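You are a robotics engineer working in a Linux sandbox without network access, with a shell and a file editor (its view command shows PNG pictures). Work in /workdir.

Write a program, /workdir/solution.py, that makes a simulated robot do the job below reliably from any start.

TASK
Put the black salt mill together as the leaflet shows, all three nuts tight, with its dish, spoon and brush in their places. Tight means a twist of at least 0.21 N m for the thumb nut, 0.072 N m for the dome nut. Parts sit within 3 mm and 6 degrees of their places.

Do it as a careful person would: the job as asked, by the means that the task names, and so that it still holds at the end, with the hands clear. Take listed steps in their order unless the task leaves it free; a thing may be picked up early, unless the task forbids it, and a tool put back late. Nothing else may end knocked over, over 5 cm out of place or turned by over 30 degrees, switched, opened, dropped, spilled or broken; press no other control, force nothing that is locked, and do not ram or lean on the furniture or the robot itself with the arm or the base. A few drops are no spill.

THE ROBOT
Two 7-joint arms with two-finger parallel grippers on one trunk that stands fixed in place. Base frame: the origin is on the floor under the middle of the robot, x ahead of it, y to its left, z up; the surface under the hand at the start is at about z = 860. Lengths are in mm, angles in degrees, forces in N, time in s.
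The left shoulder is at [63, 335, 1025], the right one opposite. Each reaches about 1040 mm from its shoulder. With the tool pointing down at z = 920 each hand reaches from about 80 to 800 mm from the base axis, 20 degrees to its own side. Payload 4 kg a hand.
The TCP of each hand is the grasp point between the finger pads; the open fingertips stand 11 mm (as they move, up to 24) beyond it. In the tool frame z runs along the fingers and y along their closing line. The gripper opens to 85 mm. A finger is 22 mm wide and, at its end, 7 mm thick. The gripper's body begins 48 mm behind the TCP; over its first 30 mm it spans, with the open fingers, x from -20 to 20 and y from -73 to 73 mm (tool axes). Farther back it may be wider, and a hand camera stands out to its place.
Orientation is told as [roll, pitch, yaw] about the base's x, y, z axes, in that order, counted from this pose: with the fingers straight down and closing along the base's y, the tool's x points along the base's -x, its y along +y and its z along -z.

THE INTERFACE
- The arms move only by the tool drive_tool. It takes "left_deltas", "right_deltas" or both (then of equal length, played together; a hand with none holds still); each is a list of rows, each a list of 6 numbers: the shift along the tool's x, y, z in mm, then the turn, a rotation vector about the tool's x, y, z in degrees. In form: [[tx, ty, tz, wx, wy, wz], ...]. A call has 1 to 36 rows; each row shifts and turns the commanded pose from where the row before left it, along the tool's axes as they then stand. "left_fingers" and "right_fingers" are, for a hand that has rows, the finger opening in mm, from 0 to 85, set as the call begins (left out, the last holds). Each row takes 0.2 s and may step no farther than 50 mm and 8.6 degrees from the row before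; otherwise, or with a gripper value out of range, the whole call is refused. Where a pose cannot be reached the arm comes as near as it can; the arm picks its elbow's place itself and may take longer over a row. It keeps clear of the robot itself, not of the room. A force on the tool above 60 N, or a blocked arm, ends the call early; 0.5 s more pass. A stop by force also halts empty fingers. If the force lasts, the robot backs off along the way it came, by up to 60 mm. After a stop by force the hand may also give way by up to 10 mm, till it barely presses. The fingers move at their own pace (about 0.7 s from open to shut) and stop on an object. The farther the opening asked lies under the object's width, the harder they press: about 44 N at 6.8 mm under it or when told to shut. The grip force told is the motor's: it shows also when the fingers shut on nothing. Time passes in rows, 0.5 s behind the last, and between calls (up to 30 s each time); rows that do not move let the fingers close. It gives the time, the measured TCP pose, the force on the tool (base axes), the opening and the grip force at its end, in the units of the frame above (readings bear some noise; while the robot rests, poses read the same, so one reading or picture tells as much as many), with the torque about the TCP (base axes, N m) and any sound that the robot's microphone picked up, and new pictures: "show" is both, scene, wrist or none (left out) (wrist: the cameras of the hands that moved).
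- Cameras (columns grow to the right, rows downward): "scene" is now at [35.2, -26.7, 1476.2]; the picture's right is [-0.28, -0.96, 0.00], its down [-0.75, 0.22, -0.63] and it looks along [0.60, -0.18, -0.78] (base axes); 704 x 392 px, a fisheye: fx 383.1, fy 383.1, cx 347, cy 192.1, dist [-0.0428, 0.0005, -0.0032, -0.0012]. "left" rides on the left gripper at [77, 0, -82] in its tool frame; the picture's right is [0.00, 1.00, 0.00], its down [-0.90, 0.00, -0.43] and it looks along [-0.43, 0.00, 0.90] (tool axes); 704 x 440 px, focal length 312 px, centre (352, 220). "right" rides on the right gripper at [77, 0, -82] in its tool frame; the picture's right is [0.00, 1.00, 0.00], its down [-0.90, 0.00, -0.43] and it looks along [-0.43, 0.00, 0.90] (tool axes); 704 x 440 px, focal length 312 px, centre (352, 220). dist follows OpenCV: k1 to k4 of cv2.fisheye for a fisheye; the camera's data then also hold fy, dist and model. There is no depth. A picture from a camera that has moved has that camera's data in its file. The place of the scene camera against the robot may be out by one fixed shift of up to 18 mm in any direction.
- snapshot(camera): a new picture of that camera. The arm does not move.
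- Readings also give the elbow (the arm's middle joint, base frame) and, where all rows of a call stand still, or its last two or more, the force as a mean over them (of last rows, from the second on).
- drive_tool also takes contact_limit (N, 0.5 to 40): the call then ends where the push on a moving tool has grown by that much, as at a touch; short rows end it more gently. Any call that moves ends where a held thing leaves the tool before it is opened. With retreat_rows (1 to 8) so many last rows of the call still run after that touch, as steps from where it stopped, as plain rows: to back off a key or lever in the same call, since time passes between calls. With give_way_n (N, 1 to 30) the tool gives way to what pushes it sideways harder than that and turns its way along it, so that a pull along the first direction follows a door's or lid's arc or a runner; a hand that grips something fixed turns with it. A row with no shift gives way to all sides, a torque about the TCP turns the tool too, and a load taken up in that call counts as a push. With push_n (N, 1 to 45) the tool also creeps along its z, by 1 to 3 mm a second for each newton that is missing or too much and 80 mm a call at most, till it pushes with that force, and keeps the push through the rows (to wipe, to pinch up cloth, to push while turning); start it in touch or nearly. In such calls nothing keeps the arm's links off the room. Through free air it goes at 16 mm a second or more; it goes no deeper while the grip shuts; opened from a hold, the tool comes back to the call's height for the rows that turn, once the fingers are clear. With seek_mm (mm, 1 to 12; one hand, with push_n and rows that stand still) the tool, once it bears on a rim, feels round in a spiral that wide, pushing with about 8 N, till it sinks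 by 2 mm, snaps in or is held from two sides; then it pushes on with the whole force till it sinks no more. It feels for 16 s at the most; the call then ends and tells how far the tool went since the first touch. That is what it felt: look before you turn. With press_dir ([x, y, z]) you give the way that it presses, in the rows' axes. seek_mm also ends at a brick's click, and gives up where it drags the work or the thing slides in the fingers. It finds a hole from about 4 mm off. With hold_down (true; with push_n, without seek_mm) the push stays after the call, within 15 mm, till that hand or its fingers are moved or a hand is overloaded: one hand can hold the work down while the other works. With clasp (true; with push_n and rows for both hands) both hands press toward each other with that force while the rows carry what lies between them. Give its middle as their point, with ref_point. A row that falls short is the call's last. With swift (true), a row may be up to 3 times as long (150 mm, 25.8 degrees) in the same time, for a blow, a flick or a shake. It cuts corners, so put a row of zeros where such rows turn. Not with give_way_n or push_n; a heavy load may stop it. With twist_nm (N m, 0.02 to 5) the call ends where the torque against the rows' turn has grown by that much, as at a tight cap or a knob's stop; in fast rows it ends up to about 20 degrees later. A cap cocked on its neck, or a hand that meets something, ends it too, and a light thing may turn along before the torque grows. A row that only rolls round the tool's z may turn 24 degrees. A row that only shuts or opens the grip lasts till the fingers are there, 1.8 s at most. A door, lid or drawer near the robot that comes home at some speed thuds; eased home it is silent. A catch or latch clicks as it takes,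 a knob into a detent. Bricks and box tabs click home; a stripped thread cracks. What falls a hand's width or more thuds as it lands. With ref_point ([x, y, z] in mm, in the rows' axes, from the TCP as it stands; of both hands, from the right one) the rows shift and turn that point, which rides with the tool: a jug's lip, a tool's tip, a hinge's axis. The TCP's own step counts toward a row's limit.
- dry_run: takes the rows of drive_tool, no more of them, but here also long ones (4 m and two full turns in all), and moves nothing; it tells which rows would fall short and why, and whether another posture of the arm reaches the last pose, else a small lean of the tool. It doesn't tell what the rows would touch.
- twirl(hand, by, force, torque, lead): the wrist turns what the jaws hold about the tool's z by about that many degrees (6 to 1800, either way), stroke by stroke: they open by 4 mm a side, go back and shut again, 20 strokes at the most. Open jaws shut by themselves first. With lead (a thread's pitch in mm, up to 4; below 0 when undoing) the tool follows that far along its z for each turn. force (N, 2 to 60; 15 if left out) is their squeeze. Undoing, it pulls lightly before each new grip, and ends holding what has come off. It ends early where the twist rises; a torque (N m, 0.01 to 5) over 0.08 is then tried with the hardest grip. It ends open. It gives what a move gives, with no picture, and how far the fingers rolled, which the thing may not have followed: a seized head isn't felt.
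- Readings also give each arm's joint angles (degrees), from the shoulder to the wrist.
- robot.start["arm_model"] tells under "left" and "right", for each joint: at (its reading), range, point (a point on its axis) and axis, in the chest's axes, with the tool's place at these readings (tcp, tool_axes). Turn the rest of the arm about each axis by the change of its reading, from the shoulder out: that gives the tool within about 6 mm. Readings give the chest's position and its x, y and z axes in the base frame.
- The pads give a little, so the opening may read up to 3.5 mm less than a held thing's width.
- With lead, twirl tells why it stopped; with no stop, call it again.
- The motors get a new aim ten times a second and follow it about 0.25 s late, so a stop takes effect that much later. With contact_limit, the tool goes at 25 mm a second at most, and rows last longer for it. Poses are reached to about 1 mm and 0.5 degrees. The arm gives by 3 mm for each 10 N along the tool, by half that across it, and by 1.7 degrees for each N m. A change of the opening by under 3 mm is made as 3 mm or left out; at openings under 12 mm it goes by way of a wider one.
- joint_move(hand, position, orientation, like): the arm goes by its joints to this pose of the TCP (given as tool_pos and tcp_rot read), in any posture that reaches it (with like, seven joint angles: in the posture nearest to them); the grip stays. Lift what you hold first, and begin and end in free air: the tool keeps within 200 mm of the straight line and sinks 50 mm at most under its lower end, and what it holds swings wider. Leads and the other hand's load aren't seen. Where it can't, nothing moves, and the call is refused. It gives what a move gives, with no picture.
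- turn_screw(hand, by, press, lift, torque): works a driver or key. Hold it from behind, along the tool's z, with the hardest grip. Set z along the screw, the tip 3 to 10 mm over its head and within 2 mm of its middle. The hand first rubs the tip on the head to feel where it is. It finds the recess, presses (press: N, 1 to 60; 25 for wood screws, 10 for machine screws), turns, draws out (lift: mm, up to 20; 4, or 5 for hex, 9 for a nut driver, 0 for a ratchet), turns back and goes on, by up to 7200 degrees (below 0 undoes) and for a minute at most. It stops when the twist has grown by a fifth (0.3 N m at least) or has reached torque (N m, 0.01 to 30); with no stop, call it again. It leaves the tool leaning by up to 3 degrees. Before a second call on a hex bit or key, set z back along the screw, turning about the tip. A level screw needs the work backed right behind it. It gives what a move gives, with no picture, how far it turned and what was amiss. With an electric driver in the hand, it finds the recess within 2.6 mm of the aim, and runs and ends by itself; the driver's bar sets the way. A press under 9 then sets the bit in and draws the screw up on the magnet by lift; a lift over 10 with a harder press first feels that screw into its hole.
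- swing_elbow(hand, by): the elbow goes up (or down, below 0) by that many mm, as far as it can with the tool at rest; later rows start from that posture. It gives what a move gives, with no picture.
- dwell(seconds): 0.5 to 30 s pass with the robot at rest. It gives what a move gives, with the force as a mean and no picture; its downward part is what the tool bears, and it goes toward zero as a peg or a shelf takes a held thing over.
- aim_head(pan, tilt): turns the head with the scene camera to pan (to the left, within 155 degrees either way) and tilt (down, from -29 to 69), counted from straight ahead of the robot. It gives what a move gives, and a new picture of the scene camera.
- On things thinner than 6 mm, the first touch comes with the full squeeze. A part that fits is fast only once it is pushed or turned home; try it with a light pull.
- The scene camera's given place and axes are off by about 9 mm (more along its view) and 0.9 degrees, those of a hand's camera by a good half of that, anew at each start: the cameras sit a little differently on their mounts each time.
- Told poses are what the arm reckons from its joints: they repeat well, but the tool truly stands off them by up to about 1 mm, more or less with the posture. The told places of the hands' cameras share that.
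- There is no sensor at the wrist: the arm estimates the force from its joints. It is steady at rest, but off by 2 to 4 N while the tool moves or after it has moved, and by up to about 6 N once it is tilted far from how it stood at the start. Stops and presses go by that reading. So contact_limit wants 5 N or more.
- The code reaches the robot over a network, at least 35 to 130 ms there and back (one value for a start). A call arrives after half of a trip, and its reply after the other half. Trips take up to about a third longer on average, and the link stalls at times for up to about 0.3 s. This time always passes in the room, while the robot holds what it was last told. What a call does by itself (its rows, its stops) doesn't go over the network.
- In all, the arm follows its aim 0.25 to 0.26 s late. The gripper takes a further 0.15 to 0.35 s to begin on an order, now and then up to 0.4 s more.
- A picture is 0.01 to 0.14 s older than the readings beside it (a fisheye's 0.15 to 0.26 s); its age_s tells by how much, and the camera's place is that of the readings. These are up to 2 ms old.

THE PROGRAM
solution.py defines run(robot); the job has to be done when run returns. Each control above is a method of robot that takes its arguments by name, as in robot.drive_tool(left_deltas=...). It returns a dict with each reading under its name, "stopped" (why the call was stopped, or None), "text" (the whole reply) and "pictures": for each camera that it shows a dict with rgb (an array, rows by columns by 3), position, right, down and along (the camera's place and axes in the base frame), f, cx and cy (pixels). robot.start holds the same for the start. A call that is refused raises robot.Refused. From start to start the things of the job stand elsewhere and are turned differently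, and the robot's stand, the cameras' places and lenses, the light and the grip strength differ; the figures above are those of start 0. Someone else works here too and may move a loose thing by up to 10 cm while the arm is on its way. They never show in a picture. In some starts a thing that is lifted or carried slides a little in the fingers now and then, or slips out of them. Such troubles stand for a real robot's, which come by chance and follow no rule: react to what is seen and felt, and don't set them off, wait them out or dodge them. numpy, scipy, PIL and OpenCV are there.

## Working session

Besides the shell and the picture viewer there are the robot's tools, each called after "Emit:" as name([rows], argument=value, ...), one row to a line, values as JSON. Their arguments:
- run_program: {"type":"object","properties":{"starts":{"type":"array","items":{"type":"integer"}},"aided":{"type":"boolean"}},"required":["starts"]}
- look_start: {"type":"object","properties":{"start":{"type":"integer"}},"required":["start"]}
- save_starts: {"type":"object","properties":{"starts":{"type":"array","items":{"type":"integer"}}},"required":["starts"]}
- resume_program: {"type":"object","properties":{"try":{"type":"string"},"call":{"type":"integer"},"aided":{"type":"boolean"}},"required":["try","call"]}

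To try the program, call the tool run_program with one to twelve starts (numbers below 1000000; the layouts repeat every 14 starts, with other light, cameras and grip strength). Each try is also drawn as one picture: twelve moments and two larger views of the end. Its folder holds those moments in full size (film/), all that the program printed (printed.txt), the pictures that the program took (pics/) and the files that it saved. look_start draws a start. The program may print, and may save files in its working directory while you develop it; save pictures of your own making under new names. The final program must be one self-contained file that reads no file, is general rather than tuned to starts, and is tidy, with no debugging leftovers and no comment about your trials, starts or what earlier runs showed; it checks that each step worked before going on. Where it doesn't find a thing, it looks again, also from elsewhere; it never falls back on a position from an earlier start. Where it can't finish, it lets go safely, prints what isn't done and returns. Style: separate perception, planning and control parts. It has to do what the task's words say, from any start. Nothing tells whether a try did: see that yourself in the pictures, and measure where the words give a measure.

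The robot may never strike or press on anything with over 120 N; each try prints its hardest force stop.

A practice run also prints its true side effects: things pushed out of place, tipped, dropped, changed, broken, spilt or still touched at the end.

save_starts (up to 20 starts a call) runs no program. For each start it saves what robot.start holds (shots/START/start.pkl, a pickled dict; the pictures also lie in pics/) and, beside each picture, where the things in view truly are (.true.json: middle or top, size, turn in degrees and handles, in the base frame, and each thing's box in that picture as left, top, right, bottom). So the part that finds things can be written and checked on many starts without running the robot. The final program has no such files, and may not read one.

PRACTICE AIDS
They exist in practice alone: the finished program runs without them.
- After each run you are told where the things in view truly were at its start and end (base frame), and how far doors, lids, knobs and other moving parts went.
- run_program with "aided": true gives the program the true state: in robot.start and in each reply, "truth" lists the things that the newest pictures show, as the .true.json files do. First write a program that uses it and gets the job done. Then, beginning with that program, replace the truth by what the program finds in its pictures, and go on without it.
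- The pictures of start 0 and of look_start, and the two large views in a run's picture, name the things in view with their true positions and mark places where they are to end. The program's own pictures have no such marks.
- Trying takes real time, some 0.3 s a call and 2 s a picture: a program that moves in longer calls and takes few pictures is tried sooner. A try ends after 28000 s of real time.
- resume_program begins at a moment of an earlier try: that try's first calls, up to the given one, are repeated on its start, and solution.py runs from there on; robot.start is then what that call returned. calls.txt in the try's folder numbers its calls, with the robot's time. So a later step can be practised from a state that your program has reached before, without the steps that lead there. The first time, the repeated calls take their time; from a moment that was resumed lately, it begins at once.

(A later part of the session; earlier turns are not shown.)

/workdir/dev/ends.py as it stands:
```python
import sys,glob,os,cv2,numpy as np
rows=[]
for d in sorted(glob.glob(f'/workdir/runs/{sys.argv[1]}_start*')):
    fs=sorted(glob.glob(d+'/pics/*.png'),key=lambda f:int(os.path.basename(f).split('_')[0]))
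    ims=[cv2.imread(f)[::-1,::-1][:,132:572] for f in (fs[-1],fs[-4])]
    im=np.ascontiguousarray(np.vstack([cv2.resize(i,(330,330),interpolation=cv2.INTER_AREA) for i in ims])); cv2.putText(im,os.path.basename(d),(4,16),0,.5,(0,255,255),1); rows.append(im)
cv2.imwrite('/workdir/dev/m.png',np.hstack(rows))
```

```bash
cd /workdir; grep -n -E "twirl|TIGHT|SOUND|MISHAP" runs/023_start75/log.txt | sed -n 10,30p | cut -c1-170; echo; grep -n -E "twirl|TIGHT|SOUND|MISHAP|PLAN thumb|  over" runs/021_start51/log.txt | sed -n 4,32p | cut -c1-170
```

```text
172:1000 c597 p135 TIGHT True -0 thumb nut[606.1 -4.5 945.7] t0 s0.69 (true d[1.0 1.0 -1.0] t0)
209:1234 c718 p160   twirl 1800 0.27 [483.3 -63.3 970.7] 920.0 | off[0 0 0] F[0.1 0.1 -1.3] w44.8 
210:1296 c720 p160   twirl 1800 0.27 [483.2 -63.2 967.1] 720.0 | off[0 0 0] F[0.9 0.5 -1.4] w44.5 
211:1352 c722 p160   twirl 1800 0.27 [483.1 -63.0 967.6] 502.0 | off[0 0 0] F[-0.5 0.3 -1.0] w44.5 the twist at the wrist rose 
212:1365 c724 p160   twirl 60 0.27 [483.1 -63.1 969.3] 1.0 | off[0 0 0] F[-0.1 0.4 -0.9] w44.5 the twist at the wrist rose 
213:1382 c726 p160   twirl 60 0.27 [483.4 -63.0 969.0] 60.0 | off[0 0 0] F[0.7 -1.2 -1.8] w44.5 
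214:1397 c728 p160   twirl 60 0.27 [482.8 -63.4 969.1] 60.0 | off[0 0 0] F[-1.6 -0.6 -1.0] w43.5 
215:1422 c730 p160   twirl 1800 0.27 [482.5 -63.2 968.0] 22.0 | off[0 0 0] F[-0.3 -0.8 -1.6] w44.5 the twist at the wrist rose 
216:1434 c732 p160   twirl 60 0.27 [482.8 -63.2 969.1] 0 | off[0 0 0] F[-0.6 -1.3 -1.2] w44.5 the twist at the wrist rose 
217:1443 c734 p160   twirl 60 0.27 [483.1 -63.2 969.1] 60.0 | off[0 0 0] F[-0.2 0.3 -1.3] w44.5 
218:1457 c736 p160   twirl 60 0.27 [483.3 -63.3 968.9] 0 | off[0 0 0] F[-0.7 0.5 -1.4] w44.5 the twist at the wrist rose 
221:1469 c746 p162 TIGHT False -0 thumb nut[483.1 -62.9 945.8] t0 s0.65 (true d[-0 1.0 -1.0] t0)
223:1536 c752 p163   twirl -720 None [483.5 -63.4 968.8] -720.0 | off[0 0 0] F[0 0.1 -0.5] w45.1 
224:1595 c754 p163   twirl 1800 0.27 [483.0 -63.8 966.5] 683.0 | off[0 0 0] F[0.1 -0.4 -0.2] w44.5 the twist at the wrist rose 
225:1607 c756 p163   twirl 60 0.27 [483.4 -63.1 968.9] 2.0 | off[0 0 0] F[-0.5 -0.9 -1.2] w44.5 the twist at the wrist rose 
226:1621 c758 p163   twirl 60 0.27 [483.3 -63.3 969.1] 1.0 | off[0 0 0] F[-0.6 0.6 -1.9] w44.5 the twist at the wrist rose 
227:1634 c760 p163   twirl 30 0.38 [482.9 -63.7 968.8] 1.0 | off[0 0 0] F[0.1 -0.8 -2.5] w44.5 the twist at the wrist rose 
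230:1646 c770 p165 TIGHT True -0 thumb nut[483.0 -63.2 945.8] t0 s0.56 (true d[-0 1.0 -1.0] t0)
369:2188 c1129 p246   twirl 1800 0.11 [544.0 -34.6 1044.4] 880.0 | off[0 0 0] F[-1.0 -1.1 -1.9] w32.8 
370:2259 c1131 p246   twirl 1800 0.11 [544.9 -34.3 1042.3] 910.0 | off[0 0 0] F[-0.8 1.0 -1.7] w33.9 
371:2324 c1133 p246   twirl 1800 0.11 [544.1 -34.1 1042.9] 657.0 | off[0 0 0] F[-0.4 0.5 -0.9] w33.9 the twist at the wrist rose 

90:394 c288 p68   over 0.7 [0.39 -1.1 -0.38] 0.23 [0.2 -0.09 0.69]
94:410 c301 p71 PLAN thumb nut left w29.6 g2.6 | [485 297 903] l0 w[52 0 8] o16 c0.0 | [483 -30 963] l0 w[74 0 -26] o16 c0.0 ->tilt0
99:428 c315 p74 MISHAP the thumb nut slipped out of the fingers
103:476 c350 p81 PLAN thumb nut left w29.6 g2.6 | [493 209 903] l0 w[54 0 -18] o16 c0.0 | [483 -30 963] l0 w[74 0 -26] o16 c0.0 ->tilt0
116:514 c380 p88   over 0.66 [-0.65 0.02 7.0] 1.3 [0.03 -0.01 0.42]
118:597 c389 p89   twirl 1800 0.27 [482.6 -33.4 970.0] 920.0 | off[0 0 0] F[-2.4 1.5 0.3] w44.5 
119:660 c391 p89   twirl 1800 0.27 [482.8 -33.3 965.3] 720.0 | off[0 0 0] F[-1.2 0.9 1.2] w44.1 
120:716 c393 p89   twirl 1800 0.27 [482.4 -33.2 966.5] 502.0 | off[0 0 0] F[-1.2 0.8 1.1] w44.5 the twist at the wrist rose 
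121:729 c395 p89   twirl 60 0.27 [482.4 -33.0 967.4] 1.0 | off[0 0 0] F[-1.7 0.5 0.7] w44.5 the twist at the wrist rose 
122:743 c397 p89   twirl 60 0.27 [482.3 -33.3 967.7] 1.0 | off[0 0 0] F[-1.5 1.5 0.5] w44.5 the twist at the wrist rose 
123:750 c399 p89   twirl 30 0.38 [481.9 -32.6 967.1] 30.0 | off[0 0 0] F[-1.9 1.1 0.7] w44.5 
125:764 c409 p91   over 0.59 [-0.23 -0.32 -0.7] 2.5 [-0.03 -0.03 1.6]
126:764 c409 p91 TIGHT True 0 thumb nut[482.4 -33.6 944.1] t0 s0.44 (true d[-1.0 3.0 1.0] t0)
155:975 c567 p125 PLAN thumb nut right w29.6 g5.7 | [356 261 887] l27 w[56 -25 -56] o16 c1.8 | [549 187 907] l-30 w[67 -29 126] o16 c4.2 ->tilt0
164:1034 c603 p132 PLAN thumb nut left w29.6 g2.9 | [550 183 906] l10 w[53 9 61] o16 c0.7 | [606 -81 965] l10 w[74 0 0] o16 c0.7 ->tilt0
177:1073 c633 p139   over 0.61 [-0.3 -0.39 6.9] 1.0 [0.13 -0.14 0.49]
179:1155 c642 p140   twirl 1800 0.27 [609.2 -83.9 969.5] 880.0 | off[0 0 0] F[-3.0 1.6 1.0] w44.5 
180:1217 c644 p140   twirl 1800 0.27 [609.1 -83.8 966.3] 730.0 | off[0 0 0] F[-2.4 0.9 1.2] w43.3 
181:1285 c646 p140   twirl 1800 0.27 [609.3 -83.8 966.7] 605.0 | off[0 0 0] F[-2.3 0.2 1.2] w44.5 the twist at the wrist rose 
182:1300 c648 p140   twirl 60 0.27 [609.1 -83.8 967.8] 1.0 | off[0 0 0] F[-2.6 0.1 0] w44.5 the twist at the wrist rose 
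183:1313 c650 p140   twirl 60 0.27 [608.9 -83.8 967.9] 2.0 | off[0 0 0] F[-2.6 1.2 0.7] w44.5 the twist at the wrist rose 
184:1326 c652 p140   twirl 30 0.38 [608.7 -83.7 967.8] 1.0 | off[0 0 0] F[-2.0 0.4 -0.1] w44.5 the twist at the wrist rose 
186:1339 c662 p142   over 0.59 [0.03 -0.16 -0.31] 1.2 [0.23 0.17 0.69]
187:1339 c662 p142 TIGHT True 0 thumb nut[608.8 -84.1 944.6] t0 s0.55 (true d[-1.0 2.0 0] t0)
204:1394 c705 p152   over 0.62 [0.79 -0.05 0.89] 1.1 [0.09 0.18 0.82]
221:1452 c748 p162   over 0.45 [0.39 -0.77 0.42] 0.39 [0.02 0.15 0.87]
238:1509 c791 p172   over 0.4 [-0.32 -0.41 -0.43] 1.3 [0.02 0.15 1.0]
255:1566 c834 p182   over 0.5 [-0.18 -0.25 0.2] 0.68 [0.05 0.12 0.56]
272:1623 c877 p192   over 0.49 [-0.54 0.68 0.64] 2.9 [0.04 0.13 0.7]
```

```bash
cd /workdir && cmp solution.py dev/final_v1.py && echo same; grep -n -i -E "trial|start[0-9]|earlier|debug|pickle|imwrite|imread|todo" solution.py | head
```

```text
same
```

Emit:
run_program(starts=[233,248,263,278,283])

```text
start 233: the program ran to its end; ended at 2171 s after 1039 calls; force stops 0; side effects: none; picture: runs/026_start233/film.png
truly, at the start (base frame, mm): mill base middle [548.0, -48.0, 908.0], turned -22.0 degrees; small glass dish middle [436.0, 128.0, 895.0], turned -118.0 degrees; wooden pillar middle [500.0, 357.0, 904.0], turned -56.0 degrees; wooden pillar middle [424.0, 201.0, 904.0], turned 112.0 degrees; wooden bridge middle [600.0, 187.0, 884.0], turned -148.0 degrees; burr ring middle [546.0, -455.0, 888.0], turned -100.0 degrees; burr shaft middle [666.0, -405.0, 913.0], turned -84.0 degrees; glass hopper middle [576.0, -268.0, 901.0], turned -84.0 degrees; hopper cover middle [595.0, -352.0, 886.0], turned -84.0 degrees; spacer ring middle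 [419.0, -292.0, 883.0], turned 36.0 degrees; iron crank middle [511.0, -335.0, 892.0], turned -92.0 degrees; wooden grip middle [604.0, -452.0, 894.0], turned 16.0 degrees; salt spoon middle [547.0, 341.0, 917.0], turned -82.0 degrees; burr brush middle [557.0, 276.0, 913.0], turned -82.0 degrees; thumb nut middle [372.0, 262.0, 873.0], turned -78.0 degrees; thumb nut middle [484.0, 297.0, 885.0], turned -111.0 degrees
truly, at the end (base frame, mm): mill base middle [548.0, -48.0, 908.0], turned -22.0 degrees; small glass dish middle [544.0, -57.0, 892.0], turned -94.0 degrees; wooden pillar middle [482.0, -32.0, 900.0], turned 55.0 degrees; wooden bridge middle [544.0, -57.0, 932.0], turned 158.0 degrees; burr ring middle [543.0, -57.0, 937.0], turned -1.0 degrees; glass hopper middle [543.0, -57.0, 961.0], turned -22.0 degrees; hopper cover middle [543.0, -58.0, 985.0], turned -47.0 degrees; spacer ring middle [543.0, -58.0, 999.0], turned 128.0 degrees; iron crank middle [568.0, -68.0, 1019.0], turned -23.0 degrees; wooden grip middle [596.0, -80.0, 1031.0], turned -109.0 degrees; salt spoon middle [523.0, 11.0, 927.0], turned -22.0 degrees; burr brush middle [606.0, -23.0, 923.0], turned -138.0 degrees; thumb nut middle [608.0, -81.0, 945.0], turned -162.0 degrees; thumb nut middle [481.0, -31.0, 945.0], turned -169.0 degrees; dome nut middle [543.0, -58.0, 1025.0], turned -100.0 degrees; mill burr board middle [564.0, -345.0, 869.0], turned -84.0 degrees
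The mill is put together.

start 248: the program ran to its end; ended at 2251 s after 1074 calls; force stops 0; side effects: none; picture: runs/026_start248/film.png
truly, at the start (base frame, mm): mill base middle [624.0, -59.0, 908.0], turned -44.0 degrees; small glass dish middle [623.0, 146.0, 895.0], turned 108.0 degrees; wooden pillar middle [511.0, 204.0, 904.0], turned 107.0 degrees; wooden pillar middle [481.0, 285.0, 904.0], turned -98.0 degrees; wooden bridge middle [722.0, 258.0, 884.0], turned -89.0 degrees; burr ring middle [794.0, -255.0, 888.0], turned 13.0 degrees; glass hopper middle [693.0, -344.0, 901.0], turned -94.0 degrees; hopper cover middle [770.0, -349.0, 886.0], turned 100.0 degrees; spacer ring middle [585.0, -380.0, 883.0], turned -169.0 degrees; iron crank middle [502.0, -310.0, 868.0], turned 93.0 degrees; wooden grip middle [581.0, -419.0, 894.0], turned -26.0 degrees; salt spoon middle [642.0, 341.0, 917.0], turned -89.0 degrees; burr brush middle [644.0, 276.0, 913.0], turned -89.0 degrees; thumb nut middle [659.0, 221.0, 885.0], turned -148.0 degrees; thumb nut middle [486.0, 347.0, 885.0], turned -36.0 degrees; dome nut middle [644.0, -454.0, 888.0], turned -32.0 degrees
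truly, at the end (base frame, mm): mill base middle [624.0, -59.0, 908.0], turned -44.0 degrees; small glass dish middle [618.0, -66.0, 892.0], turned 32.0 degrees; wooden pillar middle [569.0, -19.0, 900.0], turned 123.0 degrees; wooden bridge middle [618.0, -66.0, 932.0], turned 136.0 degrees; burr ring middle [618.0, -66.0, 937.0], turned 46.0 degrees; glass hopper middle [618.0, -66.0, 961.0], turned -122.0 degrees; hopper cover middle [618.0, -66.0, 985.0], turned 66.0 degrees; spacer ring middle [618.0, -66.0, 999.0], turned -96.0 degrees; iron crank middle [638.0, -85.0, 1019.0], turned -44.0 degrees; wooden grip middle [659.0, -106.0, 1031.0], turned 86.0 degrees; salt spoon middle [623.0, 4.0, 927.0], turned -43.0 degrees; burr brush middle [688.0, -57.0, 923.0], turned -163.0 degrees; thumb nut middle [568.0, -19.0, 945.0], turned -124.0 degrees; thumb nut middle [667.0, -113.0, 945.0], turned -126.0 degrees; dome nut middle [618.0, -66.0, 1025.0], turned 14.0 degrees; mill burr board middle [678.0, -344.0, 869.0], turned -96.0 degrees
The mill is put together.

start 263: the program ran to its end; ended at 2252 s after 1101 calls; force stops 0; side effects: none; picture: runs/026_start263/film.png
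truly, at the start (base frame, mm): mill base middle [555.0, -45.0, 908.0], turned -27.0 degrees; small glass dish middle [617.0, 124.0, 895.0], turned -86.0 degrees; wooden pillar middle [546.0, 154.0, 904.0], turned -159.0 degrees; wooden pillar middle [600.0, 186.0, 904.0], turned -55.0 degrees; wooden bridge middle [687.0, 229.0, 884.0], turned -87.0 degrees; burr ring middle [737.0, -340.0, 888.0], turned 70.0 degrees; burr shaft middle [733.0, -421.0, 913.0], turned -91.0 degrees; glass hopper middle [762.0, -270.0, 901.0], turned 20.0 degrees; hopper cover middle [640.0, -319.0, 886.0], turned 34.0 degrees; spacer ring middle [523.0, -383.0, 883.0], turned -64.0 degrees; iron crank middle [522.0, -321.0, 892.0], turned -33.0 degrees; wooden grip middle [502.0, -247.0, 894.0], turned 10.0 degrees; salt spoon middle [605.0, 310.0, 917.0], turned -87.0 degrees; burr brush middle [608.0, 245.0, 913.0], turned -87.0 degrees; thumb nut middle [435.0, 230.0, 885.0], turned 148.0 degrees; thumb nut middle [419.0, 70.0, 867.0], turned 122.0 degrees
truly, at the end (base frame, mm): mill base middle [556.0, -45.0, 908.0], turned -27.0 degrees; small glass dish middle [552.0, -53.0, 892.0], turned -114.0 degrees; wooden pillar middle [491.0, -20.0, 900.0], turned 113.0 degrees; wooden bridge middle [553.0, -52.0, 932.0], turned -28.0 degrees; burr ring middle [552.0, -52.0, 937.0], turned 32.0 degrees; burr shaft middle [552.0, -52.0, 978.0], turned -123.0 degrees; glass hopper middle [552.0, -52.0, 961.0], turned -12.0 degrees; hopper cover middle [552.0, -52.0, 985.0], turned 95.0 degrees; spacer ring middle [552.0, -52.0, 999.0], turned -65.0 degrees; iron crank middle [576.0, -65.0, 1019.0], turned -28.0 degrees; wooden grip middle [603.0, -79.0, 1031.0], turned -41.0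 degrees; salt spoon middle [537.0, 16.0, 927.0], turned -28.0 degrees; burr brush middle [616.0, -25.0, 923.0], turned -100.0 degrees; thumb nut middle [491.0, -21.0, 945.0], turned 62.0 degrees; thumb nut middle [612.0, -84.0, 945.0], turned -126.0 degrees; dome nut middle [552.0, -52.0, 1025.0], turned 169.0 degrees
The mill is put together.

start 278: the program ran to its end; ended at 2286 s after 1185 calls; force stops 0; side effects: none; picture: runs/026_start278/film.png
truly, at the start (base frame, mm): mill base middle [564.0, 83.0, 908.0], turned 174.0 degrees; small glass dish middle [436.0, 476.0, 890.0], turned -3.0 degrees; wooden pillar middle [559.0, 189.0, 871.0], turned -176.0 degrees; wooden pillar middle [481.0, 364.0, 904.0], turned -153.0 degrees; wooden bridge middle [687.0, 371.0, 884.0], turned -83.0 degrees; burr ring middle [766.0, -219.0, 888.0], turned 146.0 degrees; burr shaft middle [730.0, -308.0, 913.0], turned -85.0 degrees; glass hopper middle [457.0, -146.0, 891.0], turned -150.0 degrees; hopper cover middle [537.0, -287.0, 886.0], turned -4.0 degrees; spacer ring middle [670.0, -192.0, 883.0], turned 113.0 degrees; iron crank middle [630.0, -154.0, 892.0], turned -5.0 degrees; wooden grip middle [528.0, -204.0, 894.0], turned 93.0 degrees; salt spoon middle [599.0, 447.0, 917.0], turned -83.0 degrees; burr brush middle [607.0, 382.0, 913.0], turned -83.0 degrees; thumb nut middle [436.0, 250.0, 872.0], turned -110.0 degrees; thumb nut middle [423.0, 355.0, 872.0], turned 18.0 degrees
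truly, at the end (base frame, mm): mill base middle [564.0, 83.0, 908.0], turned 174.0 degrees; small glass dish middle [565.0, 91.0, 892.0], turned -76.0 degrees; wooden pillar middle [497.0, 100.0, 900.0], turned 55.0 degrees; wooden bridge middle [566.0, 92.0, 932.0], turned -7.0 degrees; burr ring middle [566.0, 93.0, 937.0], turned 115.0 degrees; burr shaft middle [567.0, 93.0, 978.0], turned -12.0 degrees; glass hopper middle [566.0, 93.0, 961.0], turned 158.0 degrees; hopper cover middle [567.0, 93.0, 985.0], turned 113.0 degrees; spacer ring middle [567.0, 93.0, 999.0], turned -149.0 degrees; iron crank middle [539.0, 97.0, 1019.0], turned 173.0 degrees; wooden grip middle [510.0, 100.0, 1031.0], turned -24.0 degrees; salt spoon middle [604.0, 34.0, 927.0], turned 174.0 degrees; burr brush middle [514.0, 43.0, 923.0], turned -132.0 degrees; thumb nut middle [497.0, 100.0, 945.0], turned 160.0 degrees; thumb nut middle [632.0, 85.0, 945.0], turned -64.0 degrees; dome nut middle [567.0, 93.0, 1025.0], turned 173.0 degrees
The mill is put together.

start 283: the program ran to its end; ended at 2366 s after 1168 calls; force stops 0; side effects: none; picture: runs/026_start283/film.png
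truly, at the start (base frame, mm): mill base middle [672.0, -4.0, 908.0], turned -93.0 degrees; small glass dish middle [616.0, 153.0, 895.0], turned 175.0 degrees; wooden pillar middle [531.0, 412.0, 871.0], turned -174.0 degrees; wooden pillar middle [732.0, 112.0, 878.0], turned -177.0 degrees; wooden bridge middle [742.0, 310.0, 884.0], turned -99.0 degrees; burr ring middle [748.0, -181.0, 888.0], turned -101.0 degrees; glass hopper middle [528.0, -372.0, 901.0], turned -165.0 degrees; hopper cover middle [715.0, -266.0, 886.0], turned 39.0 degrees; spacer ring middle [510.0, -193.0, 883.0], turned 140.0 degrees; iron crank middle [603.0, -256.0, 892.0], turned -96.0 degrees; wooden grip middle [613.0, -386.0, 894.0], turned 23.0 degrees; salt spoon middle [661.0, 341.0, 917.0], turned -87.0 degrees; burr brush middle [665.0, 276.0, 913.0], turned -87.0 degrees; thumb nut middle [571.0, 410.0, 867.0], turned -45.0 degrees; thumb nut middle [633.0, 227.0, 885.0], turned 80.0 degrees; dome nut middle [501.0, -306.0, 888.0], turned -46.0 degrees
truly, at the end (base frame, mm): mill base middle [631.0, -27.0, 908.0], turned -91.0 degrees; small glass dish middle [623.0, -27.0, 892.0], turned 81.0 degrees; wooden pillar middle [622.0, -95.0, 900.0], turned 40.0 degrees; wooden pillar middle [623.0, 41.0, 900.0], turned 93.0 degrees; wooden bridge middle [622.0, -26.0, 932.0], turned 89.0 degrees; burr ring middle [622.0, -26.0, 937.0], turned -49.0 degrees; burr shaft middle [621.0, -27.0, 978.0], turned 84.0 degrees; glass hopper middle [622.0, -27.0, 961.0], turned -92.0 degrees; hopper cover middle [621.0, -26.0, 985.0], turned 141.0 degrees; spacer ring middle [621.0, -27.0, 999.0], turned 139.0 degrees; iron crank middle [621.0, -54.0, 1019.0], turned -91.0 degrees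; wooden grip middle [621.0, -84.0, 1031.0], turned -174.0 degrees; salt spoon middle [676.0, 18.0, 927.0], turned -90.0 degrees; burr brush middle [676.0, -72.0, 923.0], turned -179.0 degrees; thumb nut middle [621.0, -95.0, 945.0], turned -158.0 degrees; thumb nut middle [623.0, 41.0, 945.0], turned 43.0 degrees
The mill is put together.
```

```bash
cd /workdir && cmp solution.py dev/final_v1.py && echo same && python3 dev/ends.py 026 && wc -l solution.py && grep -nE "open\(|imwrite|\.save\(|pickle|truth" solution.py | head
```

```text
same
2802 solution.py
2012:    def ways_into_open(self):
2043:        for shift, (_, reach, tool) in itertools.product(self.ways_into_open()[:40], poses[:20]):
```

View /workdir/dev/m.png

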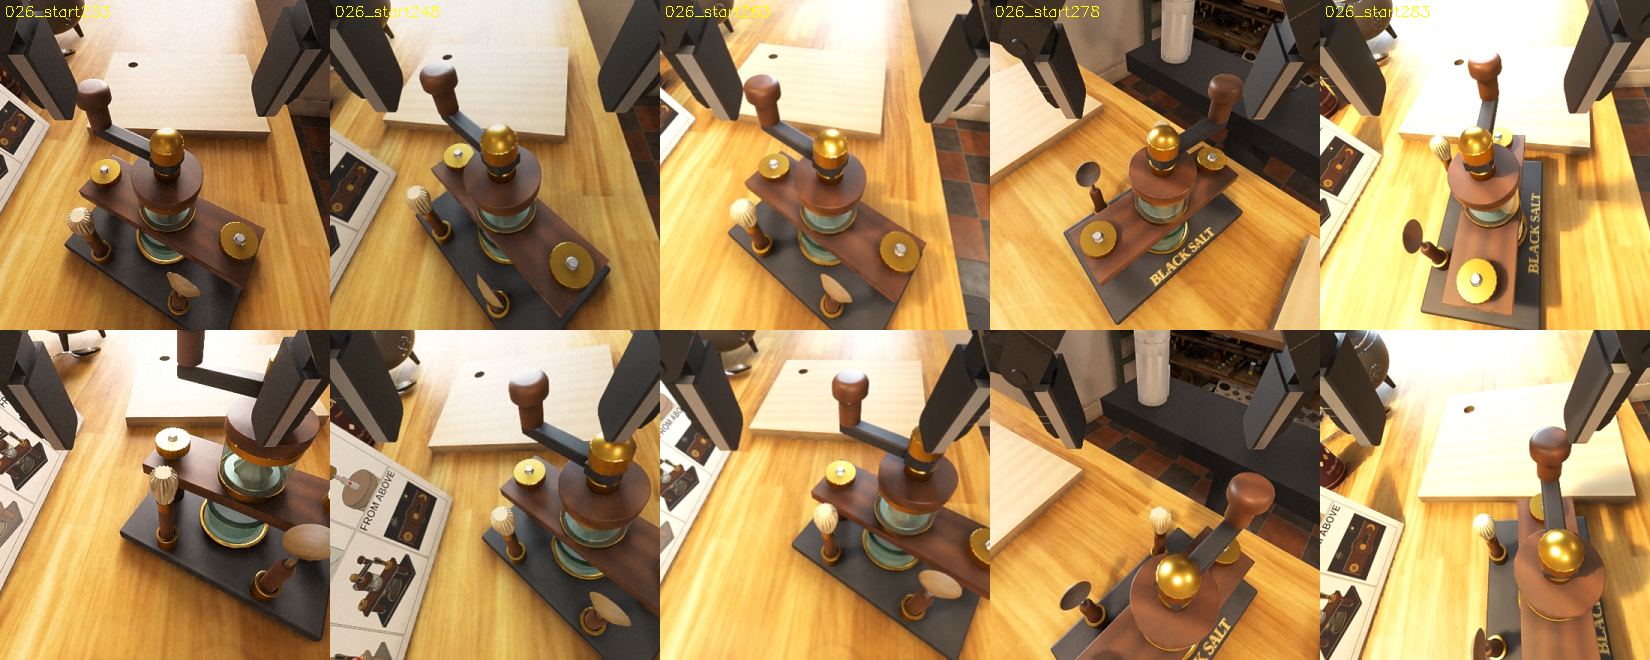

